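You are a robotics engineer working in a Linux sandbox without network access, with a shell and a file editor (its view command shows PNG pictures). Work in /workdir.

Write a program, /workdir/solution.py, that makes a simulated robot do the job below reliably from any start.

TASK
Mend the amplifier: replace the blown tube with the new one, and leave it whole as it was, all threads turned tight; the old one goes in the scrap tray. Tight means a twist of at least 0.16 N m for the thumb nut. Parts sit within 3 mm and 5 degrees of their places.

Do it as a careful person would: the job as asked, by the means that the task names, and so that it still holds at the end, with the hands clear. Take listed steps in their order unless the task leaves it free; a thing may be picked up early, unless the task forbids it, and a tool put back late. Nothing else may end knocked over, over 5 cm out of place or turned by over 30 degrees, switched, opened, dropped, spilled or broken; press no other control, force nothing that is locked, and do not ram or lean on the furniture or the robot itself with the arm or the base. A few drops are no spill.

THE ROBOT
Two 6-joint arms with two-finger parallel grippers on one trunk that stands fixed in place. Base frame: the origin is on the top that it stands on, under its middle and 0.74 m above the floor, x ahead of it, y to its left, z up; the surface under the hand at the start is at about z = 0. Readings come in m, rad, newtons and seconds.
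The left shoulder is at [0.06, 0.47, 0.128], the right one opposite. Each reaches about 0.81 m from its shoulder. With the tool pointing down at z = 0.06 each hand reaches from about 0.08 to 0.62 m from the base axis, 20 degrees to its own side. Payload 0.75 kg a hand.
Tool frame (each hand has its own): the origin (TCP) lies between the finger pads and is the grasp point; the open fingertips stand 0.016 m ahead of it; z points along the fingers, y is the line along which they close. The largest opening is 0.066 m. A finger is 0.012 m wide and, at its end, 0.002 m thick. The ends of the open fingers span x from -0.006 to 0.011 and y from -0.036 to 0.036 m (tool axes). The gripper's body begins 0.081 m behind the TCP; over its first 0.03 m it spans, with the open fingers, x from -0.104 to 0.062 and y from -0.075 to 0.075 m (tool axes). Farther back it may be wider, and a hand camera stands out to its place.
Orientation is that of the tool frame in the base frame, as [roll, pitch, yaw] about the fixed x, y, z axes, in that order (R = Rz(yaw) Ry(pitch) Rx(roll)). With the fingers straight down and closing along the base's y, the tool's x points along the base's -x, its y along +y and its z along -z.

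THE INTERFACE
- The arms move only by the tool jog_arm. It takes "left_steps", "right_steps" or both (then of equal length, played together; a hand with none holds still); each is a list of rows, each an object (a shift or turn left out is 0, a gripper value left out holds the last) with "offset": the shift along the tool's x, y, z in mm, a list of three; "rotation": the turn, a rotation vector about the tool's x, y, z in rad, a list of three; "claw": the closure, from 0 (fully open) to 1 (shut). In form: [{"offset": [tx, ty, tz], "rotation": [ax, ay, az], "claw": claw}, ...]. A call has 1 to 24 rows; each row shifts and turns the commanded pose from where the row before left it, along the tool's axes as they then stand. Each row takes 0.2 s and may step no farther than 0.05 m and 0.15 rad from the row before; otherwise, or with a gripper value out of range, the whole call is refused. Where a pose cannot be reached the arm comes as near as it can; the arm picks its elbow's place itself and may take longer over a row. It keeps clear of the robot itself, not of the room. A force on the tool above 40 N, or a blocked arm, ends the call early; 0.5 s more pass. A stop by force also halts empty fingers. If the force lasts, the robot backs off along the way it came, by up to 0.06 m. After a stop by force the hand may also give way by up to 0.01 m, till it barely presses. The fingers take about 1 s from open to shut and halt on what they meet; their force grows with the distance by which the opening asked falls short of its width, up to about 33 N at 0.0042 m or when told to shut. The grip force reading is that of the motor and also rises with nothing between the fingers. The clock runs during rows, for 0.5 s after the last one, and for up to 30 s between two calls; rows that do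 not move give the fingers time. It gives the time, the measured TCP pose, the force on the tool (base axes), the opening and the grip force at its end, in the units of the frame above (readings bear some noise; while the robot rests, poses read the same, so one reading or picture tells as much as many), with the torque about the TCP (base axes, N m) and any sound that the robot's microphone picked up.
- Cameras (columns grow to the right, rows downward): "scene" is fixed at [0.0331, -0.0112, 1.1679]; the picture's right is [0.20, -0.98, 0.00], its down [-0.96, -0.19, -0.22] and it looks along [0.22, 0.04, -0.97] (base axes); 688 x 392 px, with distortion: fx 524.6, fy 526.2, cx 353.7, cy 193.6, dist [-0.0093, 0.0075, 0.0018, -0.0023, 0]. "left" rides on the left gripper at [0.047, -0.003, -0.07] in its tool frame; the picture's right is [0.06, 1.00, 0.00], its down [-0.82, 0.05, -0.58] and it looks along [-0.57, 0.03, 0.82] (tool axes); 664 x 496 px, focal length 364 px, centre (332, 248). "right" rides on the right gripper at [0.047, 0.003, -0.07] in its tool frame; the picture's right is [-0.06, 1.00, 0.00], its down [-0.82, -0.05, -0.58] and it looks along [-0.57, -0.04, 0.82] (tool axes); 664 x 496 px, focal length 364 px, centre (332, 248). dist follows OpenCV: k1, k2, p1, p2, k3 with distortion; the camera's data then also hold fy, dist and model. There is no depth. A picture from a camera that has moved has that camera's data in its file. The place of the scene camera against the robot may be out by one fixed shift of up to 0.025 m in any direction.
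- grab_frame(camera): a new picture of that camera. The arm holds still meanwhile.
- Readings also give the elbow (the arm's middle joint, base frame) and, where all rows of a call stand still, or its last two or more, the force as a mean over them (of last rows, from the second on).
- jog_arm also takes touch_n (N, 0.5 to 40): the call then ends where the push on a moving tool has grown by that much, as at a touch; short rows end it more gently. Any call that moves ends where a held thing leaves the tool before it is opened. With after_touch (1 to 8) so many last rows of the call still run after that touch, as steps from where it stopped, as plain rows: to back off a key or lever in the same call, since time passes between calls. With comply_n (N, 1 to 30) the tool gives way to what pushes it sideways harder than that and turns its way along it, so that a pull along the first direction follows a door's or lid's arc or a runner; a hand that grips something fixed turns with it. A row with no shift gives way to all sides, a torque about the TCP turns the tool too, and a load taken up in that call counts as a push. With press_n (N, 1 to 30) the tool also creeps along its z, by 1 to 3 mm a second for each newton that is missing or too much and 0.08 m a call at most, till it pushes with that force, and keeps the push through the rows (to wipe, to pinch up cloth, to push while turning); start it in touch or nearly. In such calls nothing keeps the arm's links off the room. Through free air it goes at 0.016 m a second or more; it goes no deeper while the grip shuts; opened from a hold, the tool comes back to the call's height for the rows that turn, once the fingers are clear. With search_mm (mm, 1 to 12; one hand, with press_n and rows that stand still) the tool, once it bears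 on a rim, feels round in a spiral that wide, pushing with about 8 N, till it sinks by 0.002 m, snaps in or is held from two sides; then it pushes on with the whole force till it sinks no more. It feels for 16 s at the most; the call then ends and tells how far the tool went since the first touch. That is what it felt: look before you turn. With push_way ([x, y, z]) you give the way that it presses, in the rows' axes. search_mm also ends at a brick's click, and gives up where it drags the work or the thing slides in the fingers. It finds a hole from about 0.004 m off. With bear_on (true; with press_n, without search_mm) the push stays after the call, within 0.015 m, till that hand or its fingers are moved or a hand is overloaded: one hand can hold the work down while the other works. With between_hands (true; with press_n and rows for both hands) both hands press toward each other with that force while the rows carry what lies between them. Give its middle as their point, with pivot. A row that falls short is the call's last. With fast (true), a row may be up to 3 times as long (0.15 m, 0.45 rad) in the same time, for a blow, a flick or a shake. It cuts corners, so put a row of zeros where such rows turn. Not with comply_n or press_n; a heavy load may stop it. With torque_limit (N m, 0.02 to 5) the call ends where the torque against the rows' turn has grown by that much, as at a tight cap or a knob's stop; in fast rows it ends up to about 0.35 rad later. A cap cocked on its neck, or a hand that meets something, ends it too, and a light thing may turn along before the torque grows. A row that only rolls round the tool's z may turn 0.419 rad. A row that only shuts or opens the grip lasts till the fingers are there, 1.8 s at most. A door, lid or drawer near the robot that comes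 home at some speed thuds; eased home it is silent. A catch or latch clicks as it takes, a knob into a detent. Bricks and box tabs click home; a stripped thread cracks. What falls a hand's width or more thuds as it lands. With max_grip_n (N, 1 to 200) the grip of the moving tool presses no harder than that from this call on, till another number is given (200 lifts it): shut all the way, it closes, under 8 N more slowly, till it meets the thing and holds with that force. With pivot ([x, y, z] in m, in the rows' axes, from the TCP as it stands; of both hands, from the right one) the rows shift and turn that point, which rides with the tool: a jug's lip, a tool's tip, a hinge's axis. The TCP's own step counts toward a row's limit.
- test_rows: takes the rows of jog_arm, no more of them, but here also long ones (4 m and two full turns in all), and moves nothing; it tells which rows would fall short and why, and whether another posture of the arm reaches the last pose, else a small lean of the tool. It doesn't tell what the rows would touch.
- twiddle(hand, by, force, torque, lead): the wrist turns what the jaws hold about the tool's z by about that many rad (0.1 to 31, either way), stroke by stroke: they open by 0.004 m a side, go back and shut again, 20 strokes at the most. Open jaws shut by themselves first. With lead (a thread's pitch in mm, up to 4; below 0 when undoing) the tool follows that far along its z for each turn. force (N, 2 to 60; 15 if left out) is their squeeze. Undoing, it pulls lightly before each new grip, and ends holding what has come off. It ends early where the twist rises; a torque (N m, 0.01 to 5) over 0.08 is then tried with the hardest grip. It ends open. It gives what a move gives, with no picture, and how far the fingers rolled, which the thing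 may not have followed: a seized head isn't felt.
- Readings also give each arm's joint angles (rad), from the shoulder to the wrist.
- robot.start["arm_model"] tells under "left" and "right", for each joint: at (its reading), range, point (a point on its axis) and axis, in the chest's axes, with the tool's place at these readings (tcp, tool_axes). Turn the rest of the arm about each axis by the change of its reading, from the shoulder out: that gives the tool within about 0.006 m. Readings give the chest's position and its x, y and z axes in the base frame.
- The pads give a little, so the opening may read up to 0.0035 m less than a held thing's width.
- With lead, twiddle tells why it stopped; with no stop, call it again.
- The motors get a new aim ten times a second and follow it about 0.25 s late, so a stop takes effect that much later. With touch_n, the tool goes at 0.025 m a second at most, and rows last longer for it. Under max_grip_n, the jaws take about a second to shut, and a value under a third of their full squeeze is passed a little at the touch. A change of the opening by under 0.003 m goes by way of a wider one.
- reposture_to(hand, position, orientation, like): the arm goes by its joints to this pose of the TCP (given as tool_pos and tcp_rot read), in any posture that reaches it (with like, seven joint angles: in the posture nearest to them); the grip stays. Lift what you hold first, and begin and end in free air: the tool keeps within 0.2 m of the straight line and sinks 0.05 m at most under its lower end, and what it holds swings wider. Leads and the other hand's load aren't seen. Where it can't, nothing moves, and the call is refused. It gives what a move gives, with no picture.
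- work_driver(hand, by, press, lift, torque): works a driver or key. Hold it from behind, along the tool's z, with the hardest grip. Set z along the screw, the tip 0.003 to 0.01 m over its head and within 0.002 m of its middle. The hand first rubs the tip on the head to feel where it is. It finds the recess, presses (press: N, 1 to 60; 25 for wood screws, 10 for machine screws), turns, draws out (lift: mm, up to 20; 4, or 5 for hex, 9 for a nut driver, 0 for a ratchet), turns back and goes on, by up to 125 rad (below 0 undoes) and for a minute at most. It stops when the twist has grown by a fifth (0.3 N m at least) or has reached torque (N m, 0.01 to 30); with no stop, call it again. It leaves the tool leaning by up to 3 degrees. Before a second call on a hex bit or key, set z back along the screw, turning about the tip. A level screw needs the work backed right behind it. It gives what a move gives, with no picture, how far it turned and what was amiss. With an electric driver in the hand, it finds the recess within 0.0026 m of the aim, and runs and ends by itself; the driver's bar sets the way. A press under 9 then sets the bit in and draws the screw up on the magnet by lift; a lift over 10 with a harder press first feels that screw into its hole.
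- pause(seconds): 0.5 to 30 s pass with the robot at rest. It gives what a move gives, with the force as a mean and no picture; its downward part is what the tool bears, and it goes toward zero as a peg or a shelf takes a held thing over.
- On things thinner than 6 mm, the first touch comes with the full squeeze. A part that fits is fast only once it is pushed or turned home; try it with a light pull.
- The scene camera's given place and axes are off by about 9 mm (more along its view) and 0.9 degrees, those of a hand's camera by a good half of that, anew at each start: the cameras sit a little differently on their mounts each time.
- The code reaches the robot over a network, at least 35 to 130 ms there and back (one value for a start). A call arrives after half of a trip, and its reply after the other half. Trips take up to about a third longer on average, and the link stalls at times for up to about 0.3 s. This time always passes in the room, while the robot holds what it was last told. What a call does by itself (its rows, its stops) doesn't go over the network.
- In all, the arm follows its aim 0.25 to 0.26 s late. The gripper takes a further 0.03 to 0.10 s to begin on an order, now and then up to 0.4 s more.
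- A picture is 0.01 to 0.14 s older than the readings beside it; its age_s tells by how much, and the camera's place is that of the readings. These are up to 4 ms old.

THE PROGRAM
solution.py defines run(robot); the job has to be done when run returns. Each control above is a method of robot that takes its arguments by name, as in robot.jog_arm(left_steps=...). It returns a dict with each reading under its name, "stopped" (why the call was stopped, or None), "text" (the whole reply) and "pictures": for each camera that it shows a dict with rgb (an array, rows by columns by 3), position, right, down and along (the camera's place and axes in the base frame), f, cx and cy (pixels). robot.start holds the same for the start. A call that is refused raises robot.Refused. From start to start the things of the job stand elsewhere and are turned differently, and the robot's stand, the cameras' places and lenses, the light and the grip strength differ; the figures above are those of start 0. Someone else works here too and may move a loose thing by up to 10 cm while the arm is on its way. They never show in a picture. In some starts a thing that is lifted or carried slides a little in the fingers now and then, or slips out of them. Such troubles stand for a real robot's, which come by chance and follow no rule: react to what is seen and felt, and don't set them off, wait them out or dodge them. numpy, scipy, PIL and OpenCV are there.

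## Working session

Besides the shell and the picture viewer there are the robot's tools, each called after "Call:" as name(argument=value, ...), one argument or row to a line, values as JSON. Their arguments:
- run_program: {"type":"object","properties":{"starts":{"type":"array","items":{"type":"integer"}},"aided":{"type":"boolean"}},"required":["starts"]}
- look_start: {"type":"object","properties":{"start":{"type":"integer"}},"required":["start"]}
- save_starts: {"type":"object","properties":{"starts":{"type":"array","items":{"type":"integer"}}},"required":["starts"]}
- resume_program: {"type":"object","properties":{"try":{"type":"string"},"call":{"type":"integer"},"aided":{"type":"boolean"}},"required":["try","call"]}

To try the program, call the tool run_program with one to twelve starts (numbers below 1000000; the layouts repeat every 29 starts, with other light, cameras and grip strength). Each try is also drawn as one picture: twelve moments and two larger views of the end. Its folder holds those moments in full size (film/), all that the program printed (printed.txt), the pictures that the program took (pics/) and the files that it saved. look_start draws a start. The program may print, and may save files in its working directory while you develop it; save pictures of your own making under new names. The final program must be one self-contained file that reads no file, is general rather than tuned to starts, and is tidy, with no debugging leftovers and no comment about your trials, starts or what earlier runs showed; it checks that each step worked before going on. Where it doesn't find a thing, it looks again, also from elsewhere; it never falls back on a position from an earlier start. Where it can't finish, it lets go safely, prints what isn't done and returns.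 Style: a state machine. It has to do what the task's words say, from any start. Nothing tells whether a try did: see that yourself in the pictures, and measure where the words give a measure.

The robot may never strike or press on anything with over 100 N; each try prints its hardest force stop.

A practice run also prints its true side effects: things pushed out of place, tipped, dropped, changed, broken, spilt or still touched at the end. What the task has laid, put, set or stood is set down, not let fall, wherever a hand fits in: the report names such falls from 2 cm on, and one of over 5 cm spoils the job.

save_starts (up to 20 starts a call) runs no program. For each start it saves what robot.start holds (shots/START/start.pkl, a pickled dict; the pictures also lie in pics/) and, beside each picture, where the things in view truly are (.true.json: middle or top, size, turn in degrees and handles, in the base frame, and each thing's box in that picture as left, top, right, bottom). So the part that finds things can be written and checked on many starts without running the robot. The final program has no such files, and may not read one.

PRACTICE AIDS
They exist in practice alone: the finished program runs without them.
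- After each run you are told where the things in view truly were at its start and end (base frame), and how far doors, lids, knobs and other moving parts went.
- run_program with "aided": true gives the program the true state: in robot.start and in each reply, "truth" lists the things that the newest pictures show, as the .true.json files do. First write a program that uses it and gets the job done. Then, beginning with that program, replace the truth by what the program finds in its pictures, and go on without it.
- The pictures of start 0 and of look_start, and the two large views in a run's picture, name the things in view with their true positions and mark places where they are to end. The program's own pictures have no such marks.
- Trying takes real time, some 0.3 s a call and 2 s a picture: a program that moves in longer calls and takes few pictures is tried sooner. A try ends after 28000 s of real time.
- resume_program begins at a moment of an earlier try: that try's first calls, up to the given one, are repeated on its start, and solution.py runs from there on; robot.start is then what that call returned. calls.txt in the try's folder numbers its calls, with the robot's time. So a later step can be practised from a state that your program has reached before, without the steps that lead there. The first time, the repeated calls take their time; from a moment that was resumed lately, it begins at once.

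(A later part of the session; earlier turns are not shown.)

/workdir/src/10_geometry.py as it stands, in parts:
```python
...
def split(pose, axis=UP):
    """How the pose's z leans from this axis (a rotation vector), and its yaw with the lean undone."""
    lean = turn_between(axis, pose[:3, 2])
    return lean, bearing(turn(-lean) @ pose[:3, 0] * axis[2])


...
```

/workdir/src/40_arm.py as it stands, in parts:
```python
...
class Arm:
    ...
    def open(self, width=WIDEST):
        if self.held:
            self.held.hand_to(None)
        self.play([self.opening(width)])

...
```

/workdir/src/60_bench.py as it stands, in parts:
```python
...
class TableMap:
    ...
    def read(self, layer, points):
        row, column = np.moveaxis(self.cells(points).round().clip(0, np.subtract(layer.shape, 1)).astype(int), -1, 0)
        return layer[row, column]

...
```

Call:
run_program(
  starts=[2049,2050,2051,2052,2053,2054,2055,2056,2057,2058,2059,2060],
)

```text
start 2049: the program ran to its end; ended at 882 s after 455 calls; force stops 0; side effects: none; picture: runs/042_start2049/film.png
truly, at the start (base frame, m): tube cage middle [0.297, -0.13, 0.123], turned -90.0 degrees; rectifier tube middle [0.297, -0.186, 0.102], turned -90.0 degrees; new tube middle [0.101, -0.024, 0.043], turned -52.0 degrees; thumb nut middle [0.297, -0.004, 0.068], turned -90.0 degrees; thumb nut middle [0.297, -0.256, 0.068], turned -90.0 degrees; blown tube middle [0.297, -0.13, 0.102], turned -90.0 degrees; scrap tray inside top [0.392, 0.105, 0.004], turned -90.0 degrees; tuner washer middle [0.338, 0.455, 0.016], turned 90.0 degrees; tuner washer middle [0.338, 0.495, 0.016], turned 90.0 degrees; tuner nut middle [0.376, 0.455, 0.012], turned 90.0 degrees; tuner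 nut middle [0.376, 0.495, 0.012], turned 90.0 degrees; peg board middle [0.357, 0.515, 0.01], turned -90.0 degrees; tube amplifier middle [0.331, -0.13, 0.062], turned -90.0 degrees; bass tuner middle [0.365, 0.637, 0.027], turned -90.0 degrees; bass neck middle [0.467, 0.516, 0.016], turned -90.0 degrees; amplifier leaflet middle [0.537, -0.179, 0.133], turned -92.0 degrees
truly, at the end (base frame, m): tube cage middle [0.298, -0.131, 0.123], turned -90.0 degrees; rectifier tube middle [0.297, -0.186, 0.102], turned -90.0 degrees; new tube middle [0.297, -0.13, 0.102], turned -90.0 degrees; thumb nut middle [0.297, -0.004, 0.067], turned -93.0 degrees; thumb nut middle [0.297, -0.256, 0.067], turned -110.0 degrees; blown tube middle [0.391, 0.101, 0.019], turned -87.0 degrees; scrap tray inside top [0.392, 0.105, 0.004], turned -90.0 degrees; tuner washer middle [0.338, 0.455, 0.016], turned 90.0 degrees; tuner washer middle [0.338, 0.495, 0.016], turned 90.0 degrees; peg board middle [0.357, 0.515, 0.01], turned -90.0 degrees; tuner nut middle [0.376, 0.455, 0.012], turned 90.0 degrees; tuner nut middle [0.376, 0.495, 0.012], turned 90.0 degrees; bass tuner middle [0.365, 0.637, 0.027], turned -90.0 degrees; gold pole piece middle [0.299, -0.716, 0.017], turned 90.0 degrees; silver pole piece middle [0.335, -0.716, 0.017], turned 90.0 degrees; bass neck middle [0.467, 0.516, 0.016], turned -90.0 degrees
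The amplifier is mended and the blown tube is in the scrap tray.

start 2050: the program ran to its end; ended at 847 s after 437 calls; force stops 0; side effects: none; picture: runs/042_start2050/film.png
truly, at the start (base frame, m): tube cage middle [0.247, -0.18, 0.123], turned -90.0 degrees; new tube middle [0.087, -0.024, 0.043], turned 45.0 degrees; thumb nut middle [0.247, -0.054, 0.068], turned -90.0 degrees; thumb nut middle [0.247, -0.306, 0.068], turned -90.0 degrees; scrap tray inside top [0.342, 0.055, 0.004], turned -90.0 degrees; tuner washer middle [0.288, 0.445, 0.016], turned 90.0 degrees; tuner nut middle [0.326, 0.445, 0.012], turned 90.0 degrees; tuner washer middle [0.288, 0.405, 0.016], turned 90.0 degrees; tuner nut middle [0.326, 0.405, 0.012], turned 90.0 degrees; peg board middle [0.307, 0.465, 0.01], turned -90.0 degrees; bass neck middle [0.417, 0.466, 0.016], turned -90.0 degrees; bass tuner middle [0.315, 0.587, 0.027], turned -90.0 degrees; tube amplifier middle [0.281, -0.18, 0.062], turned -90.0 degrees; amplifier leaflet middle [0.545, -0.319, 0.133], turned -90.0 degrees; bass tuner middle [0.315, 0.641, 0.027], turned -90.0 degrees; bass neck leaflet middle [0.591, 0.46, 0.133], turned -90.0 degrees
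truly, at the end (base frame, m): tube cage middle [0.247, -0.179, 0.123], turned -90.0 degrees; thumb nut middle [0.247, -0.054, 0.067], turned -92.0 degrees; thumb nut middle [0.247, -0.306, 0.067], turned -85.0 degrees; blown tube middle [0.337, 0.055, 0.02], turned -87.0 degrees; scrap tray inside top [0.342, 0.055, 0.004], turned -90.0 degrees; tuner washer middle [0.288, 0.445, 0.016], turned 90.0 degrees; tuner washer middle [0.288, 0.405, 0.016], turned 90.0 degrees; peg board middle [0.307, 0.465, 0.01], turned -90.0 degrees; tuner nut middle [0.326, 0.445, 0.012], turned 90.0 degrees; tuner nut middle [0.326, 0.405, 0.012], turned 90.0 degrees; bass tuner middle [0.315, 0.587, 0.027], turned -90.0 degrees; bass tuner middle [0.315, 0.641, 0.027], turned -90.0 degrees; bass neck middle [0.417, 0.466, 0.016], turned -90.0 degrees; bass tuner middle [0.315, 0.695, 0.027], turned -90.0 degrees; tube amplifier middle [0.28, -0.18, 0.062], turned -90.0 degrees; amplifier leaflet middle [0.545, -0.319, 0.133], turned -90.0 degrees
The amplifier is mended and the blown tube is in the scrap tray.

start 2051: the program ran to its end; ended at 939 s after 495 calls; force stops 0; side effects: none; picture: runs/042_start2051/film.png
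truly, at the start (base frame, m): tube cage middle [0.247, -0.08, 0.123], turned -90.0 degrees; rectifier tube middle [0.247, -0.136, 0.102], turned -90.0 degrees; new tube middle [0.212, 0.268, 0.043], turned -105.0 degrees; thumb nut middle [0.247, 0.046, 0.068], turned -90.0 degrees; thumb nut middle [0.247, -0.206, 0.068], turned -90.0 degrees; blown tube middle [0.247, -0.08, 0.102], turned -90.0 degrees; scrap tray inside top [0.342, 0.155, 0.004], turned -90.0 degrees; tube amplifier middle [0.281, -0.08, 0.062], turned -90.0 degrees; tube rest middle [0.197, 0.145, 0.01], turned -90.0 degrees; scrap tray middle [0.342, 0.155, 0.016], turned -90.0 degrees; amplifier leaflet middle [0.53, -0.126, 0.133], turned -97.0 degrees
truly, at the end (base frame, m): tube cage middle [0.248, -0.079, 0.123], turned -90.0 degrees; rectifier tube middle [0.247, -0.136, 0.102], turned -90.0 degrees; new tube middle [0.247, -0.08, 0.102], turned -91.0 degrees; thumb nut middle [0.247, 0.046, 0.067], turned -95.0 degrees; thumb nut middle [0.247, -0.206, 0.067], turned -93.0 degrees; blown tube middle [0.335, 0.157, 0.02], turned -75.0 degrees; scrap tray inside top [0.342, 0.155, 0.004], turned -90.0 degrees; tuner washer middle [0.288, 0.505, 0.016], turned 90.0 degrees; tuner washer middle [0.288, 0.545, 0.016], turned 90.0 degrees; tuner nut middle [0.326, 0.505, 0.012], turned 90.0 degrees; tuner nut middle [0.326, 0.545, 0.012], turned 90.0 degrees; peg board middle [0.307, 0.565, 0.01], turned -90.0 degrees; gold pole piece middle [0.249, -0.666, 0.017], turned 90.0 degrees; silver pole piece middle [0.285, -0.666, 0.017], turned 90.0 degrees; bass neck middle [0.417, 0.566, 0.016], turned -90.0 degrees; bass tuner middle [0.315, 0.687, 0.027], turned -90.0 degrees
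Trouble in the step start_nut: the left thumb nut cannot be made out in the hand.
The amplifier is mended and the blown tube is in the scrap tray.

start 2052: the program ran to its end; ended at 988 s after 537 calls; force stops 0; side effects: none; picture: runs/042_start2052/film.png
truly, at the start (base frame, m): tube cage middle [0.147, -0.08, 0.123], turned -90.0 degrees; new tube middle [0.095, 0.251, 0.043], turned 166.0 degrees; thumb nut middle [0.147, -0.206, 0.068], turned -90.0 degrees; blown tube middle [0.147, -0.08, 0.102], turned -90.0 degrees; scrap tray inside top [0.242, 0.155, 0.004], turned -90.0 degrees; amplifier leaflet middle [0.419, -0.138, 0.133], turned -80.0 degrees; tube amplifier middle [0.181, -0.08, 0.062], turned -90.0 degrees; scrap tray middle [0.242, 0.155, 0.016], turned -90.0 degrees; tube rest middle [0.097, 0.145, 0.01], turned -90.0 degrees
truly, at the end (base frame, m): tube cage middle [0.146, -0.079, 0.123], turned -90.0 degrees; rectifier tube middle [0.147, -0.136, 0.102], turned -90.0 degrees; new tube middle [0.147, -0.08, 0.102], turned -90.0 degrees; thumb nut middle [0.147, 0.046, 0.067], turned 175.0 degrees; thumb nut middle [0.147, -0.206, 0.067], turned -100.0 degrees; blown tube middle [0.239, 0.153, 0.02], turned -74.0 degrees; scrap tray inside top [0.242, 0.155, 0.004], turned -90.0 degrees; tuner washer middle [0.188, 0.505, 0.016], turned 90.0 degrees; tuner nut middle [0.226, 0.505, 0.012], turned 90.0 degrees; tuner washer middle [0.188, 0.545, 0.016], turned 90.0 degrees; tuner nut middle [0.226, 0.545, 0.012], turned 90.0 degrees; peg board middle [0.207, 0.565, 0.01], turned -90.0 degrees; bass neck middle [0.317, 0.566, 0.016], turned -90.0 degrees; silver pole piece middle [0.185, -0.666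, 0.017], turned 90.0 degrees; bass neck leaflet middle [0.49, 0.56, 0.133], turned -90.0 degrees; bass tuner middle [0.215, 0.687, 0.027], turned -90.0 degrees
Trouble in the step tighten_nut: the right arm could not follow its way.
The amplifier is mended and the blown tube is in the scrap tray.

start 2053: the program ran to its end; ended at 958 s after 529 calls; force stops 0; side effects: none; picture: runs/042_start2053/film.png
truly, at the start (base frame, m): tube cage middle [0.247, -0.18, 0.123], turned -90.0 degrees; rectifier tube middle [0.247, -0.236, 0.102], turned -90.0 degrees; new tube middle [0.122, 0.033, 0.043], turned 84.0 degrees; thumb nut middle [0.247, -0.054, 0.068], turned -90.0 degrees; thumb nut middle [0.247, -0.306, 0.068], turned -90.0 degrees; blown tube middle [0.247, -0.18, 0.102], turned -90.0 degrees; scrap tray inside top [0.342, 0.055, 0.004], turned -90.0 degrees; tuner washer middle [0.288, 0.445, 0.016], turned 90.0 degrees; tube amplifier middle [0.281, -0.18, 0.062], turned -90.0 degrees; tuner nut middle [0.326, 0.445, 0.012], turned 90.0 degrees; tuner washer middle [0.288, 0.405, 0.016], turned 90.0 degrees; peg board middle [0.307, 0.465, 0.01], turned -90.0 degrees; tuner nut middle [0.326, 0.405, 0.012], turned 90.0 degrees; bass neck middle [0.417, 0.466, 0.016], turned -90.0 degrees; bass tuner middle [0.315, 0.587, 0.027], turned -90.0 degrees; bass tuner middle [0.315, 0.641, 0.027], turned -90.0 degrees
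truly, at the end (base frame, m): tube cage middle [0.248, -0.181, 0.123], turned -90.0 degrees; rectifier tube middle [0.247, -0.236, 0.102], turned -90.0 degrees; new tube middle [0.247, -0.18, 0.102], turned -90.0 degrees; thumb nut middle [0.247, -0.054, 0.067], turned 175.0 degrees; thumb nut middle [0.247, -0.306, 0.067], turned -96.0 degrees; blown tube middle [0.334, 0.071, 0.019], turned -87.0 degrees; scrap tray inside top [0.342, 0.055, 0.004], turned -90.0 degrees; tuner washer middle [0.288, 0.405, 0.016], turned 90.0 degrees; peg board middle [0.307, 0.465, 0.01], turned -90.0 degrees; tuner nut middle [0.326, 0.405, 0.012], turned 90.0 degrees; bass neck middle [0.417, 0.466, 0.016], turned -90.0 degrees; tube amplifier middle [0.28, -0.18, 0.062], turned -90.0 degrees; gold pole piece middle [0.249, -0.766, 0.017], turned 90.0 degrees; silver pole piece middle [0.285, -0.766, 0.017], turned 90.0 degrees; bass neck leaflet middle [0.591, 0.46, 0.133], turned -90.0 degrees
Trouble in the step start_nut: the left thumb nut cannot be made out in the hand.
The amplifier is mended and the blown tube is in the scrap tray.

start 2054: the program ran to its end; ended at 902 s after 505 calls; force stops 0; side effects: none; picture: runs/042_start2054/film.png
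truly, at the start (base frame, m): tube cage middle [0.147, -0.08, 0.123], turned -90.0 degrees; rectifier tube middle [0.147, -0.136, 0.102], turned -90.0 degrees; new tube middle [0.06, 0.226, 0.043], turned -28.0 degrees; thumb nut middle [0.147, 0.046, 0.068], turned -90.0 degrees; thumb nut middle [0.147, -0.206, 0.068], turned -90.0 degrees; blown tube middle [0.147, -0.08, 0.102], turned -90.0 degrees; scrap tray inside top [0.242, 0.155, 0.004], turned -90.0 degrees; bass neck leaflet middle [0.491, 0.56, 0.133], turned -90.0 degrees; tube amplifier middle [0.181, -0.08, 0.062], turned -90.0 degrees; tuner nut middle [0.226, 0.505, 0.012], turned 90.0 degrees; tuner nut middle [0.226, 0.545, 0.012], turned 90.0 degrees; tuner washer middle [0.188, 0.505, 0.016], turned 90.0 degrees; amplifier leaflet middle [0.445, 0.001, 0.133], turned -85.0 degrees; bass neck middle [0.317, 0.566, 0.016], turned -90.0 degrees; tuner washer middle [0.188, 0.545, 0.016], turned 90.0 degrees; peg board middle [0.207, 0.565, 0.01], turned -90.0 degrees
truly, at the end (base frame, m): tube cage middle [0.147, -0.08, 0.123], turned -90.0 degrees; rectifier tube middle [0.147, -0.136, 0.102], turned -90.0 degrees; new tube middle [0.147, -0.08, 0.102], turned -90.0 degrees; thumb nut middle [0.147, 0.046, 0.067], turned -109.0 degrees; thumb nut middle [0.147, -0.206, 0.067], turned -95.0 degrees; blown tube middle [0.239, 0.157, 0.02], turned -76.0 degrees; scrap tray inside top [0.242, 0.155, 0.004], turned -90.0 degrees; tuner washer middle [0.188, 0.505, 0.016], turned 90.0 degrees; tuner nut middle [0.226, 0.505, 0.012], turned 90.0 degrees; tuner washer middle [0.188, 0.545, 0.016], turned 90.0 degrees; tuner nut middle [0.226, 0.545, 0.012], turned 90.0 degrees; peg board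 middle [0.207, 0.565, 0.01], turned -90.0 degrees; bass neck middle [0.317, 0.566, 0.016], turned -90.0 degrees; silver pole piece middle [0.185, -0.666, 0.017], turned 90.0 degrees; bass neck leaflet middle [0.491, 0.56, 0.133], turned -90.0 degrees; bass tuner middle [0.215, 0.687, 0.027], turned -90.0 degrees
The amplifier is mended and the blown tube is in the scrap tray.

start 2055: the program ran to its end; ended at 849 s after 458 calls; force stops 0; side effects: none; picture: runs/042_start2055/film.png
truly, at the start (base frame, m): tube cage middle [0.247, -0.08, 0.123], turned -90.0 degrees; rectifier tube middle [0.247, -0.136, 0.102], turned -90.0 degrees; new tube middle [0.097, 0.175, 0.043], turned 110.0 degrees; thumb nut middle [0.247, 0.046, 0.068], turned -90.0 degrees; thumb nut middle [0.247, -0.206, 0.068], turned -90.0 degrees; blown tube middle [0.247, -0.08, 0.102], turned -90.0 degrees; scrap tray inside top [0.342, 0.155, 0.004], turned -90.0 degrees; tube amplifier middle [0.281, -0.08, 0.062], turned -90.0 degrees; tuner washer middle [0.288, 0.505, 0.016], turned 90.0 degrees; tuner nut middle [0.326, 0.505, 0.012], turned 90.0 degrees; tuner washer middle [0.288, 0.545, 0.016], turned 90.0 degrees; tuner nut middle [0.326, 0.545, 0.012], turned 90.0 degrees; peg board middle [0.307, 0.565, 0.01], turned -90.0 degrees; bass neck middle [0.417, 0.566, 0.016], turned -90.0 degrees; amplifier leaflet middle [0.571, -0.147, 0.133], turned -92.0 degrees; bass tuner middle [0.315, 0.687, 0.027], turned -90.0 degrees
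truly, at the end (base frame, m): tube cage middle [0.247, -0.08, 0.123], turned -90.0 degrees; rectifier tube middle [0.247, -0.136, 0.102], turned -90.0 degrees; new tube middle [0.247, -0.08, 0.102], turned -91.0 degrees; thumb nut middle [0.247, 0.046, 0.067], turned -126.0 degrees; thumb nut middle [0.247, -0.206, 0.067], turned -96.0 degrees; blown tube middle [0.332, 0.147, 0.02], turned -76.0 degrees; scrap tray inside top [0.342, 0.155, 0.004], turned -90.0 degrees; tuner washer middle [0.288, 0.505, 0.016], turned 90.0 degrees; tuner washer middle [0.288, 0.545, 0.016], turned 90.0 degrees; tuner nut middle [0.326, 0.505, 0.012], turned 90.0 degrees; tuner nut middle [0.326, 0.545, 0.012], turned 90.0 degrees; peg board middle [0.307, 0.565, 0.01], turned -90.0 degrees; gold pole piece middle [0.249, -0.666, 0.017], turned 90.0 degrees; silver pole piece middle [0.285, -0.666, 0.017], turned 90.0 degrees; bass neck middle [0.417, 0.566, 0.016], turned -90.0 degrees; bass tuner middle [0.315, 0.687, 0.027], turned -90.0 degrees
The amplifier is mended and the blown tube is in the scrap tray.

start 2056: the program ran to its end; ended at 890 s after 481 calls; force stops 0; side effects: none; picture: runs/042_start2056/film.png
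truly, at the start (base frame, m): tube cage middle [0.197, -0.18, 0.123], turned -90.0 degrees; rectifier tube middle [0.197, -0.236, 0.102], turned -90.0 degrees; new tube middle [0.287, 0.162, 0.043], turned 55.0 degrees; thumb nut middle [0.197, -0.054, 0.068], turned -90.0 degrees; thumb nut middle [0.197, -0.306, 0.068], turned -90.0 degrees; blown tube middle [0.197, -0.18, 0.102], turned -90.0 degrees; scrap tray inside top [0.292, 0.055, 0.004], turned -90.0 degrees; tuner nut middle [0.276, 0.445, 0.012], turned 90.0 degrees; tuner washer middle [0.238, 0.445, 0.016], turned 90.0 degrees; bass neck middle [0.367, 0.466, 0.016], turned -90.0 degrees; tuner nut middle [0.276, 0.405, 0.012], turned 90.0 degrees; tuner washer middle [0.238, 0.405, 0.016], turned 90.0 degrees; peg board middle [0.257, 0.465, 0.01], turned -90.0 degrees; amplifier leaflet middle [0.486, -0.228, 0.133], turned -92.0 degrees; bass neck leaflet middle [0.541, 0.46, 0.133], turned -90.0 degrees; bass tuner middle [0.265, 0.587, 0.027], turned -90.0 degrees
truly, at the end (base frame, m): tube cage middle [0.198, -0.179, 0.123], turned -90.0 degrees; rectifier tube middle [0.197, -0.236, 0.102], turned -90.0 degrees; new tube middle [0.197, -0.18, 0.102], turned -90.0 degrees; thumb nut middle [0.197, -0.054, 0.067], turned -92.0 degrees; thumb nut middle [0.197, -0.306, 0.067], turned -94.0 degrees; blown tube middle [0.292, 0.051, 0.02], turned -104.0 degrees; scrap tray inside top [0.292, 0.055, 0.004], turned -90.0 degrees; tuner washer middle [0.238, 0.445, 0.016], turned 90.0 degrees; tuner washer middle [0.238, 0.405, 0.016], turned 90.0 degrees; tuner nut middle [0.276, 0.445, 0.012], turned 90.0 degrees; peg board middle [0.257, 0.465, 0.01], turned -90.0 degrees; tuner nut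 middle [0.276, 0.405, 0.012], turned 90.0 degrees; bass tuner middle [0.265, 0.587, 0.027], turned -90.0 degrees; bass neck middle [0.367, 0.466, 0.016], turned -90.0 degrees; bass tuner middle [0.265, 0.641, 0.027], turned -90.0 degrees; bass tuner middle [0.265, 0.695, 0.027], turned -90.0 degrees
The amplifier is mended and the blown tube is in the scrap tray.

start 2057: the program ran to its end; ended at 992 s after 543 calls; force stops 0; side effects: none; picture: runs/042_start2057/film.png
truly, at the start (base frame, m): tube cage middle [0.247, -0.08, 0.123], turned -90.0 degrees; rectifier tube middle [0.247, -0.136, 0.102], turned -90.0 degrees; new tube middle [0.112, 0.212, 0.016], turned 154.0 degrees; thumb nut middle [0.247, 0.046, 0.068], turned -90.0 degrees; thumb nut middle [0.247, -0.206, 0.068], turned -90.0 degrees; blown tube middle [0.247, -0.08, 0.102], turned -90.0 degrees; scrap tray inside top [0.342, 0.155, 0.004], turned -90.0 degrees; tube amplifier middle [0.281, -0.08, 0.062], turned -90.0 degrees; tuner washer middle [0.288, 0.505, 0.016], turned 90.0 degrees; tuner nut middle [0.326, 0.505, 0.012], turned 90.0 degrees; tuner washer middle [0.288, 0.545, 0.016], turned 90.0 degrees; tuner nut middle [0.326, 0.545, 0.012], turned 90.0 degrees; peg board middle [0.307, 0.565, 0.01], turned -90.0 degrees; bass neck middle [0.417, 0.566, 0.016], turned -90.0 degrees; amplifier leaflet middle [0.563, -0.121, 0.133], turned -94.0 degrees; bass neck leaflet middle [0.59, 0.56, 0.133], turned -90.0 degrees
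truly, at the end (base frame, m): tube cage middle [0.247, -0.08, 0.123], turned -90.0 degrees; rectifier tube middle [0.247, -0.136, 0.102], turned -90.0 degrees; new tube middle [0.247, -0.08, 0.102], turned -91.0 degrees; thumb nut middle [0.247, 0.046, 0.067], turned 160.0 degrees; thumb nut middle [0.247, -0.206, 0.067], turned -96.0 degrees; blown tube middle [0.345, 0.156, 0.02], turned -74.0 degrees; scrap tray inside top [0.342, 0.155, 0.004], turned -90.0 degrees; tuner washer middle [0.288, 0.505, 0.016], turned 90.0 degrees; tuner washer middle [0.288, 0.545, 0.016], turned 90.0 degrees; tuner nut middle [0.326, 0.505, 0.012], turned 90.0 degrees; tuner nut middle [0.326, 0.545, 0.012], turned 90.0 degrees; peg board middle [0.307, 0.565, 0.01], turned -90.0 degrees; gold pole piece middle [0.249, -0.666, 0.017], turned 90.0 degrees; silver pole piece middle [0.285, -0.666, 0.017], turned 90.0 degrees; bass neck middle [0.417, 0.566, 0.016], turned -90.0 degrees; bass tuner middle [0.315, 0.687, 0.027], turned -90.0 degrees
Trouble in the step start_nut: the left thumb nut left the fingers.
The amplifier is mended and the blown tube is in the scrap tray.

start 2058: the program ran to its end; ended at 997 s after 585 calls; force stops 0; side effects: none; picture: runs/042_start2058/film.png
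truly, at the start (base frame, m): tube cage middle [0.247, -0.08, 0.123], turned -90.0 degrees; rectifier tube middle [0.247, -0.136, 0.102], turned -90.0 degrees; new tube middle [0.039, 0.163, 0.043], turned 93.0 degrees; thumb nut middle [0.247, 0.046, 0.068], turned -90.0 degrees; thumb nut middle [0.247, -0.206, 0.068], turned -90.0 degrees; blown tube middle [0.247, -0.08, 0.102], turned -90.0 degrees; scrap tray inside top [0.342, 0.155, 0.004], turned -90.0 degrees; tube amplifier middle [0.281, -0.08, 0.062], turned -90.0 degrees; tuner washer middle [0.288, 0.505, 0.016], turned 90.0 degrees; tuner nut middle [0.326, 0.505, 0.012], turned 90.0 degrees; tuner washer middle [0.288, 0.545, 0.016], turned 90.0 degrees; tuner nut middle [0.326, 0.545, 0.012], turned 90.0 degrees; peg board middle [0.307, 0.565, 0.01], turned -90.0 degrees; amplifier leaflet middle [0.545, -0.175, 0.133], turned -87.0 degrees; bass neck middle [0.417, 0.566, 0.016], turned -90.0 degrees; bass tuner middle [0.315, 0.687, 0.027], turned -90.0 degrees
truly, at the end (base frame, m): tube cage middle [0.247, -0.079, 0.123], turned -90.0 degrees; rectifier tube middle [0.247, -0.136, 0.102], turned -90.0 degrees; new tube middle [0.247, -0.08, 0.102], turned -91.0 degrees; thumb nut middle [0.247, 0.046, 0.067], turned 168.0 degrees; blown tube middle [0.332, 0.141, 0.019], turned -73.0 degrees; scrap tray inside top [0.342, 0.155, 0.004], turned -90.0 degrees; gold pole piece middle [0.249, -0.666, 0.017], turned 90.0 degrees; silver pole piece middle [0.285, -0.666, 0.017], turned 90.0 degrees; bass neck middle [0.417, 0.566, 0.016], turned -90.0 degrees; pole holder middle [0.267, -0.73, 0.007], turned -90.0 degrees; cream bobbin middle [0.372, -0.74, 0.007], turned -90.0 degrees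; tube rest middle [0.197, 0.145, 0.01], turned -90.0 degrees; bass neck leaflet middle [0.59, 0.56, 0.133], turned -90.0 degrees; scrap tray middle [0.342, 0.155, 0.016], turned -90.0 degrees; black bobbin middle [0.432, -0.74, 0.007], turned -90.0 degrees
Trouble in the step start_nut: the right thumb nut left the fingers.
Trouble in the step recover: the left hand was stopped: stopped in row 1 (right hand): the held thing left the tool; the commanded pose is now the measured one.
The amplifier is mended and the blown tube is in the scrap tray.

start 2059: the program ran to its end; ended at 936 s after 509 calls; force stops 0; side effects: none; picture: runs/042_start2059/film.png
truly, at the start (base frame, m): tube cage middle [0.297, -0.13, 0.123], turned -90.0 degrees; rectifier tube middle [0.297, -0.186, 0.102], turned -90.0 degrees; new tube middle [0.092, 0.037, 0.043], turned -19.0 degrees; thumb nut middle [0.297, -0.004, 0.068], turned -90.0 degrees; thumb nut middle [0.297, -0.256, 0.068], turned -90.0 degrees; blown tube middle [0.297, -0.13, 0.102], turned -90.0 degrees; scrap tray inside top [0.392, 0.105, 0.004], turned -90.0 degrees; tube amplifier middle [0.331, -0.13, 0.062], turned -90.0 degrees; tuner washer middle [0.338, 0.455, 0.016], turned 90.0 degrees; tuner washer middle [0.338, 0.495, 0.016], turned 90.0 degrees; tuner nut middle [0.376, 0.455, 0.012], turned 90.0 degrees; tuner nut middle [0.376, 0.495, 0.012], turned 90.0 degrees; peg board middle [0.357, 0.515, 0.01], turned -90.0 degrees; bass tuner middle [0.365, 0.637, 0.027], turned -90.0 degrees; bass neck middle [0.467, 0.516, 0.016], turned -90.0 degrees; bass tuner middle [0.365, 0.691, 0.027], turned -90.0 degrees
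truly, at the end (base frame, m): tube cage middle [0.298, -0.129, 0.123], turned -90.0 degrees; rectifier tube middle [0.297, -0.186, 0.102], turned -90.0 degrees; new tube middle [0.297, -0.13, 0.102], turned -90.0 degrees; thumb nut middle [0.297, -0.004, 0.067], turned 176.0 degrees; thumb nut middle [0.297, -0.256, 0.067], turned -110.0 degrees; blown tube middle [0.385, 0.099, 0.02], turned -88.0 degrees; scrap tray inside top [0.392, 0.105, 0.004], turned -90.0 degrees; tuner washer middle [0.338, 0.455, 0.016], turned 90.0 degrees; peg board middle [0.357, 0.515, 0.01], turned -90.0 degrees; tuner nut middle [0.376, 0.455, 0.012], turned 90.0 degrees; gold pole piece middle [0.299, -0.716, 0.017], turned 90.0 degrees; bass neck middle [0.467, 0.516, 0.016], turned -90.0 degrees; silver pole piece middle [0.335, -0.716, 0.017], turned 90.0 degrees; pole holder middle [0.317, -0.78, 0.007], turned -90.0 degrees; tube amplifier middle [0.33, -0.13, 0.062], turned -90.0 degrees
The amplifier is mended and the blown tube is in the scrap tray.

start 2060: the program ran to its end; ended at 814 s after 432 calls; force stops 0; side effects: none; picture: runs/042_start2060/film.png
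truly, at the start (base frame, m): tube cage middle [0.247, -0.08, 0.123], turned -90.0 degrees; rectifier tube middle [0.247, -0.136, 0.102], turned -90.0 degrees; new tube middle [0.081, 0.067, 0.043], turned 156.0 degrees; thumb nut middle [0.247, 0.046, 0.068], turned -90.0 degrees; thumb nut middle [0.247, -0.206, 0.068], turned -90.0 degrees; blown tube middle [0.247, -0.08, 0.102], turned -90.0 degrees; scrap tray inside top [0.342, 0.155, 0.004], turned -90.0 degrees; tube amplifier middle [0.281, -0.08, 0.062], turned -90.0 degrees; tuner washer middle [0.288, 0.505, 0.016], turned 90.0 degrees; tuner nut middle [0.326, 0.505, 0.012], turned 90.0 degrees; tuner washer middle [0.288, 0.545, 0.016], turned 90.0 degrees; tuner nut middle [0.326, 0.545, 0.012], turned 90.0 degrees; peg board middle [0.307, 0.565, 0.01], turned -90.0 degrees; amplifier leaflet middle [0.526, -0.144, 0.133], turned -100.0 degrees; bass neck middle [0.417, 0.566, 0.016], turned -90.0 degrees; bass tuner middle [0.315, 0.687, 0.027], turned -90.0 degrees
truly, at the end (base frame, m): tube cage middle [0.248, -0.08, 0.123], turned -90.0 degrees; rectifier tube middle [0.247, -0.136, 0.102], turned -90.0 degrees; new tube middle [0.247, -0.08, 0.102], turned -91.0 degrees; thumb nut middle [0.247, 0.046, 0.067], turned -115.0 degrees; thumb nut middle [0.247, -0.206, 0.067], turned -112.0 degrees; blown tube middle [0.35, 0.156, 0.02], turned -74.0 degrees; scrap tray inside top [0.342, 0.155, 0.004], turned -90.0 degrees; tuner washer middle [0.288, 0.505, 0.016], turned 90.0 degrees; tuner washer middle [0.288, 0.545, 0.016], turned 90.0 degrees; tuner nut middle [0.326, 0.505, 0.012], turned 90.0 degrees; tuner nut middle [0.326, 0.545, 0.012], turned 90.0 degrees; peg board middle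 [0.307, 0.565, 0.01], turned -90.0 degrees; gold pole piece middle [0.249, -0.666, 0.017], turned 90.0 degrees; silver pole piece middle [0.285, -0.666, 0.017], turned 90.0 degrees; bass neck middle [0.417, 0.566, 0.016], turned -90.0 degrees; bass tuner middle [0.315, 0.687, 0.027], turned -90.0 degrees
The amplifier is mended and the blown tube is in the scrap tray.
```

```bash
cd /workdir; cat tools/seat.py; cat tools/where.py; cat tools/raw.py; python3 tools/seat.py 042_start2050:0.247,-0.18 042_start2058:right 042_start2052:right 2>&1 | tail
```

```text
# seat.py RUN:ampx,ampy (new tube after letting go) | RUN:left / RUN:right (that hand's last picture)
import sys,glob,json,cv2,numpy as np
ims=[]
for a in sys.argv[1:]:
    r,p=a.split(':'); d=glob.glob('/workdir/runs/'+r)[0]
    js=[(f,json.load(open(f))) for f in sorted(glob.glob(d+'/pics/*.json')) if 'true' not in f]
    if p in('left','right'): f=[f for f,j in js if p in f][-1]
    else:
        amp=np.array([*map(float,p.split(','))])/1000
        f=[f for f,j in js if 'right' in f and np.linalg.norm(np.array(j['position'][:2])-amp-(-0.047,0))<0.048 and j['position'][2]<0.27 and j['along'][0]>0.3][-1]
    im=cv2.imread(f[:-4]+'png'); im=cv2.resize((255*(im/255)**0.7).astype(np.uint8),None,fx=0.48,fy=0.48,interpolation=cv2.INTER_AREA)
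    cv2.putText(im,r.split('start')[-1]+' '+f.split('/')[-1][:-5],(3,230),0,0.5,(0,255,255),1); ims.append(im)
while len(ims)%4: ims.append(0*ims[0])
cv2.imwrite('/workdir/view/a.png',np.vstack([np.hstack(ims[i:i+4]) for i in range(0,len(ims),4)]))
import sys,glob,json
d=glob.glob('/workdir/runs/'+sys.argv[1])[0]; a,b=map(int,sys.argv[2:4])
for f in sorted(glob.glob(d+'/pics/*.json')):
    n=f.split('/')[-1][:-5]
    if 'true' not in n and a<=int(n.split('_')[0])<=b: print(n[:5]+('' if 'scene' in n else str([round(1000*x) for x in json.load(open(f))['position']]).replace(' ','')),end=' ')
print()
# raw.py cols scale crop|- RUN name ... : pictures of a final-build run
import sys,glob,cv2,numpy as np
cols=int(sys.argv[1]); sc=float(sys.argv[2]); cr=sys.argv[3]; ims=[]
for a in sys.argv[4:]:
    if 'start' in a: d=glob.glob('/workdir/runs/'+a)[0]; continue
    im=cv2.imread(glob.glob(f'{d}/pics/{a}*.png')[0]); im=(255*(im/255)**0.7).astype(np.uint8)
    if cr!='-': x0,y0,x1,y1=map(int,cr.split(',')); im=im[y0:y1,x0:x1]
    im=cv2.resize(im,None,fx=sc,fy=sc,interpolation=cv2.INTER_AREA if sc<1 else cv2.INTER_CUBIC); cv2.putText(im,a,(3,14),0,0.5,(0,255,255),1); ims.append(im)
while len(ims)%cols: ims.append(0*ims[0])
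cv2.imwrite('/workdir/view/a.png',np.vstack([np.hstack(ims[i:i+cols]) for i in range(0,len(ims),cols)]))
Traceback (most recent call last):
  File "/workdir/tools/seat.py", line 10, in <module>
    f=[f for f,j in js if 'right' in f and np.linalg.norm(np.array(j['position'][:2])-amp-(-0.047,0))<0.048 and j['position'][2]<0.27 and j['along'][0]>0.3][-1]
      ~~~~~~~~~~~~~~~~~~~~~~~~~~~~~~~~~~~~~~~~~~~~~~~~~~~~~~~~~~~~~~~~~~~~~~~~~~~~~~~~~~~~~~~~~~~~~~~~~~~~~~~~~~~~~~~~~~~~~~~~~~~~~~~~~~~~~~~~~~~~~~~~~~~~~~^^^^
IndexError: list index out of range
```

View /workdir/view/a.png

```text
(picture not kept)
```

View /workdir/runs/042_start2058/film.png

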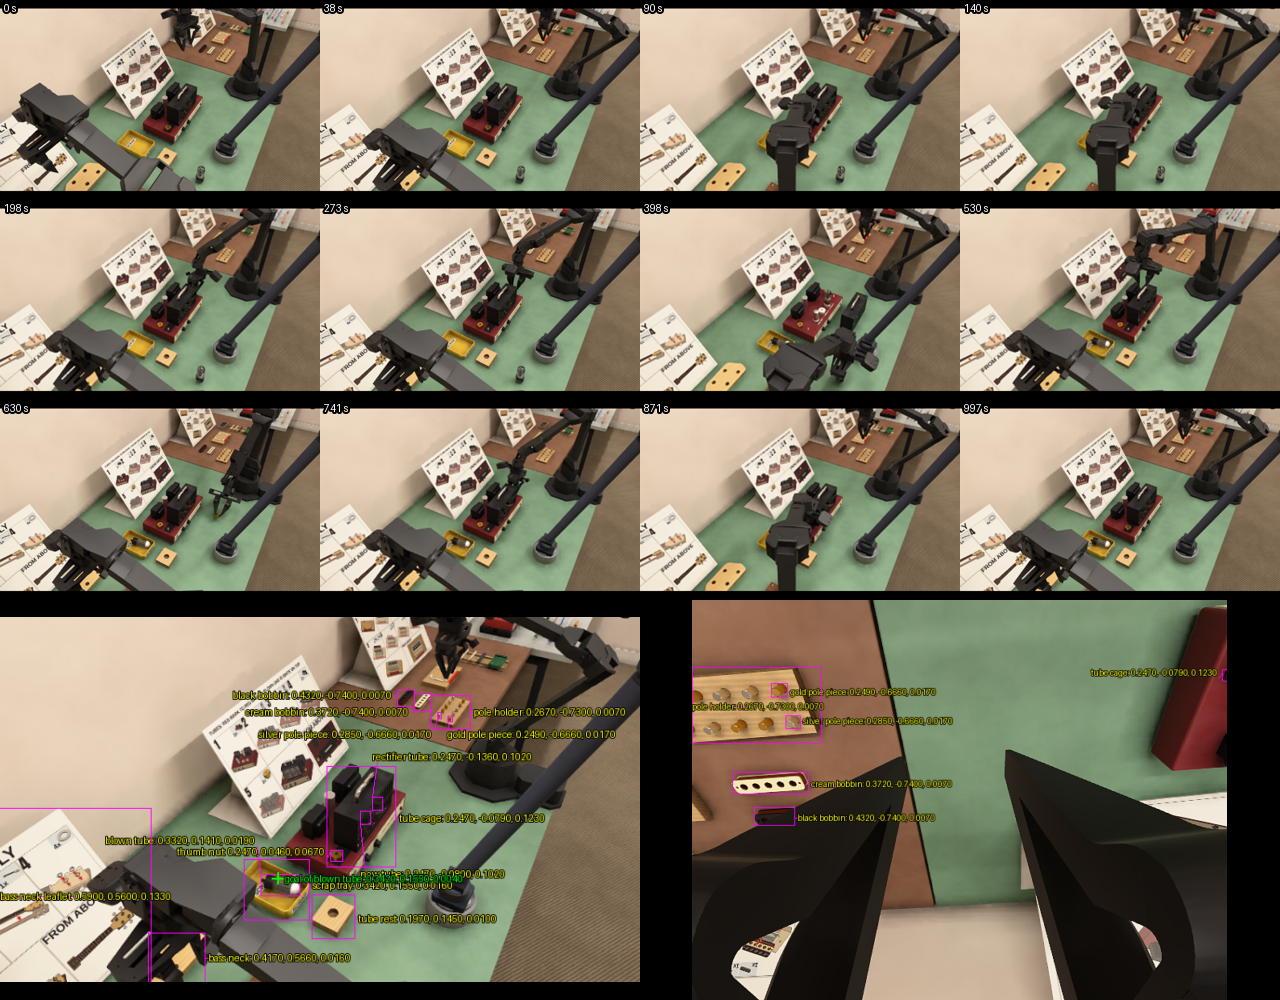

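```bash
cd /workdir; python3 tools/seat.py 042_start2050:247,-180 042_start2058:right 042_start2052:right 042_start2057:left 2>&1 | tail -3; python3 tools/where.py 042_start2058 255 400; echo; python3 tools/where.py 042_start2057 385 480;  echo; python3 tools/where.py 042_start2051 340 440; echo; python3 tools/where.py 042_start2053 360 470
```

```text
260_r[201,-80,236] 264_r[200,-77,202] 275_r[201,-79,186] 279_r[202,-77,229] 282_r[121,-206,240] 288_r[122,-207,212] 293_l[109,113,207] 297_r[247,-125,344] 298_l[109,112,208] 303_r[246,-124,260] 304_l[109,112,208] 306_r[247,-125,262] 307_l[109,112,208] 317_r[248,-124,245] 318_l[109,111,208] 321_r[248,-122,296] 327_r[287,-271,167] 335_r[286,-272,159] 341_s 344_r[232,-311,255] 346_r[376,-217,221] 348_r[376,-217,221] 350_r[228,-273,224] 353_r[213,-287,123] 363_r[224,-257,109] 364_s 368_r[100,-136,128] 370_r[100,-138,107] 378_r[97,-133,146] 385_r[98,-184,141] 388_r[97,-183,141] 397_r[95,-184,121] 398_s 

416_r[240,-272,165] 420_l[270,102,162] 429_l[265,101,161] 434_s 437_l[222,146,258] 439_l[349,28,249] 441_l[388,65,226] 443_l[235,114,221] 447_l[290,51,202] 454_l[288,47,178] 455_s 460_l[244,139,64] 462_l[248,141,44] 470_l[248,141,84] 474_l[92,292,75] 

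344_r[248,-127,247] 345_l[104,109,218] 348_r[248,-126,299] 354_r[288,-272,167] 361_r[288,-272,161] 363_r[248,-273,166] 368_r[248,-272,151] 376_r[247,-273,140] 380_r[246,-272,140] 390_r[248,-273,141] 399_r[247,-274,137] 435_r[247,-274,166] 439_l[257,104,171] 

361_r[246,-373,152] 369_r[245,-372,142] 373_r[244,-372,142] 388_r[245,-373,142] 398_r[246,-372,140] 438_r[245,-373,169] 442_l[267,14,160] 449_l[270,15,160] 451_l[249,16,164] 456_l[248,18,149] 464_l[249,18,142] 467_s 469_l[249,19,167] 
```

View /workdir/view/a.png

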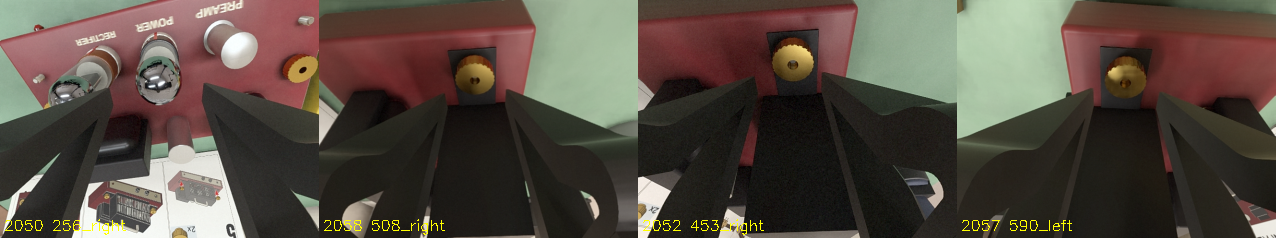

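```bash
cd /workdir; python3 tools/where.py 042_start2051 439 500; python3 tools/where.py 042_start2053 467 520; python3 tools/raw.py 4 1.0 170,130,490,400 042_start2057 429_l 441_l 042_start2058 335_r 350_r 042_start2053 456_l 464_l 469_l 449_l 2>&1 | tail -3
```

```text
439_l[257,104,171] 448_l[263,111,163] 450_l[241,111,169] 455_l[241,111,153] 464_l[242,108,146] 467_s 469_l[240,110,171] 472_l[241,116,147] 480_l[242,118,134] 484_l[241,118,134] 495_l[240,111,146] 
467_s 469_l[249,19,167] 474_l[247,21,147] 477_l[248,21,144] 480_l[248,22,143] 490_l[246,22,133] 494_l[246,22,134] 505_l[249,18,140] 515_l[249,18,137] 
```

View /workdir/view/a.png

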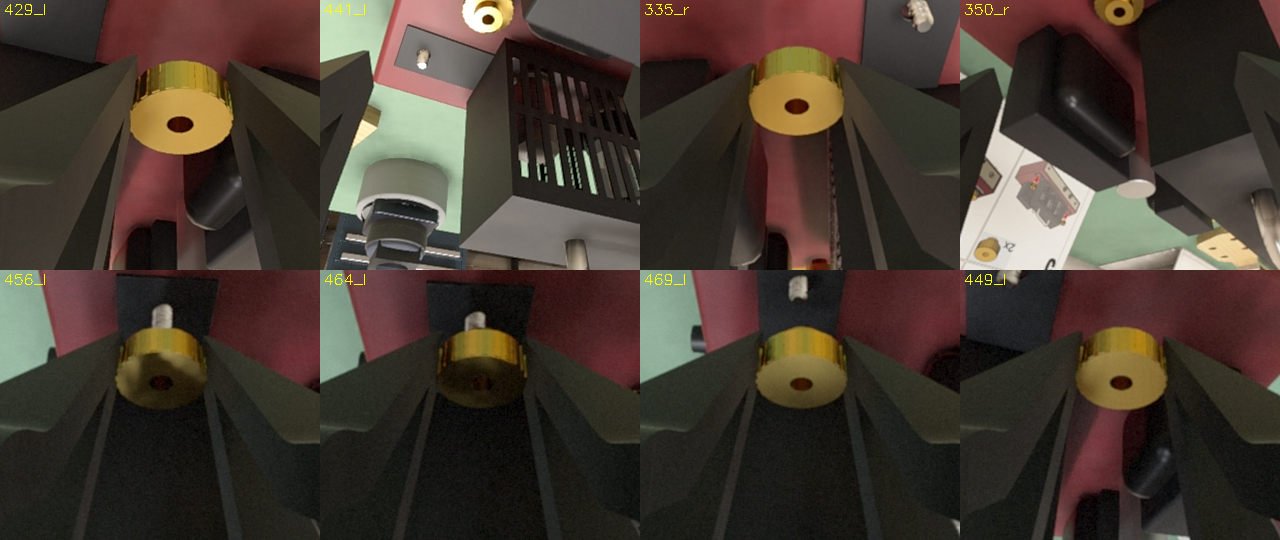

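```bash
cd /workdir; python3 - <<'E'
import glob,re,numpy as np
rows=[]
for f in sorted(glob.glob('runs/0[234][0-9]_*/dev.txt')):
    if f[5:8] in('020','021','023','026','029','031','033','034','035'): continue
    L=open(f).read().split('\n'); prev=''
    for i,l in enumerate(L):
        if l.startswith('==='):
            if 'start_nut' in l and 'pick' in prev:
                w0=next(float(re.search(r' w([\d.]+)',x)[1]) for x in L[i::-1] if ' Tz' in x)
                for j in range(i+1,len(L)):
                    if 'gauge' in L[j] and 'thumb' in L[j]: break
                m=re.search(r'd([\d.]+)mm ([\d.]+)deg',L[j]); w1=next(float(re.search(r' w([\d.]+)',x)[1]) for x in L[j::-1] if ' Tz' in x)
                if m: rows.append((w0,w1-w0,float(m[1]),float(m[2])))
            prev=l
r=np.array(rows); print(len(r)); np.set_printoptions(precision=2,suppress=True); print(np.percentile(r,[0,5,50,95,100],axis=0))
E
grep -h "left the fingers" -B0 runs/0{21,23,24,25,30,36,39}_*/dev.txt runs/0{32,37,38,40,42}_*/printed.txt | sort | uniq -c; grep -n "left the tool" -B6 -A3 runs/023_start143/dev.txt | cut -c1-190 | head -24; sed -n '/def play/,/def roll_rows/p' src/40_arm.py | head -70
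```

```text
77
[[22.    0.    0.    0.1 ]
 [22.    0.    0.1   0.2 ]
 [22.3   0.    0.3   0.4 ]
 [23.8   0.    0.62  0.72]
 [23.9   0.    1.2   1.3 ]]
      3 !!! TROUBLE the cage left the fingers
      6 !!! TROUBLE the left thumb nut left the fingers
      1 !!! TROUBLE the new tube left the fingers
      4 !!! TROUBLE the right thumb nut left the fingers
     16 --
      1 Trouble in the step pick: the right thumb nut left the fingers.
      1 Trouble in the step start_nut: the left thumb nut left the fingers.
      1 Trouble in the step start_nut: the right thumb nut left the fingers.
112-#92 t255 r jog 3 | [246.3 -210.0 87.4][14.9 -0.2] hd 89.9 F[1 1 0] Tz0.01 w33.8
113-#93 t259 r jog 11 max_grip_n=20 | [246.0 -210.1 87.5][15.0 0.0] hd 89.6 F[0 0 -0] Tz-0.01 w22.4
114-#94 t261 r jog 2 max_grip_n=200 | [245.5 -210.2 86.9][14.9 -0.0] hd 89.9 F[0 1 -0] Tz0.01 w22.1
115-#95 t262 r jog 4 | [245.3 -209.9 90.0][15.1 0.2] hd 89.9 F[1 2 -1] Tz0.04 w22.1
116-#96 t263 r jog 4 | [244.4 -210.6 93.3][14.9 0.5] hd 89.8 F[2 1 -2] Tz0.00 w22.1
117-#97 t265 r jog 4 | [244.5 -211.7 97.1][14.6 0.2] hd 89.9 F[-2 0 -3] Tz-0.01 w22.1
118:#98 t267 r jog 4 | [244.0 -213.6 110.3][14.3 0.1] hd 89.9 F[1 1 0] Tz0.00 w0.0 stopped in row 4 (right hand): the held thing left the tool; the commanded pose is now the measured one
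119-!!! TROUBLE the right thumb nut left the fingers
120-=== #98 recover right thumb nut
121-#99 t268 l jog 1 | [217.1 467.8 282.3][-0.9 -1.3] hd -0.6 F[0 1 2] Tz0.00 w40.3
    def play(self, rows, may_stop=False, **options):
        """Play rows.  A stop is a trouble unless it is awaited, and so is an emptied hand."""
        for first in range(0, len(rows), 24):
            self.note(self.robot.jog_arm(**{f'{self.side}_steps': rows[first:first + 24]}, **options))
            short = 'out of reach' in self.reply['text']
            if short or self.reply['stopped'] or 'press_n' in options:
                self.lose_aim()
            if self.held and self.width < 0.4 * self.held.WIDTH:
                thing = self.held
                thing.hand_to(None)
                thing.sure = False
                raise Trouble(f'the {thing.name} left the fingers')
            if self.reply['stopped'] and not may_stop:
                raise Trouble(f'the {self.side} hand was stopped: {self.reply["stopped"]}')
            if short:
                raise Trouble(f'the {self.side} arm could not follow its way')

    def between(self, first, last, pace, spin=0.14):
        """Poses on the straight way between two sets of joint angles; the wrist rolls as it must."""
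        ends = []
        for q in (first, last):
            pose = self.forward(q)
            lean, heading = split(pose, -UP)
            ends.append(np.r_[pose[:3, 3], lean, q[0] - q[5] + wrap(heading - q[0] + q[5])])
        change = ends[1] - ends[0]
        count = max(1, math.ceil(norm(change[:3]) / pace), math.ceil((norm(change[3:6]) + abs(change[6])) / spin))
        return [frame(turn(s[3:6]), s[:3]) @ hand_pose((0, 0, 0), s[6]) for s in np.linspace(*ends, count + 1)]

    def rows_to(self, aim, pace=0.035):
        way, self.aim = self.between(self.aim, aim, pace), aim
        steps = [pose_step(inv(a) @ b) for a, b in zip(way, way[1:])]
        return [dict(offset=(s[3:] / MM).tolist(), rotation=s[:3].tolist()) for s in steps]

    def roll_rows(self, angle, spin=0.418):
```

```bash
cd /workdir; tools/build
```

```text
(no output)
```

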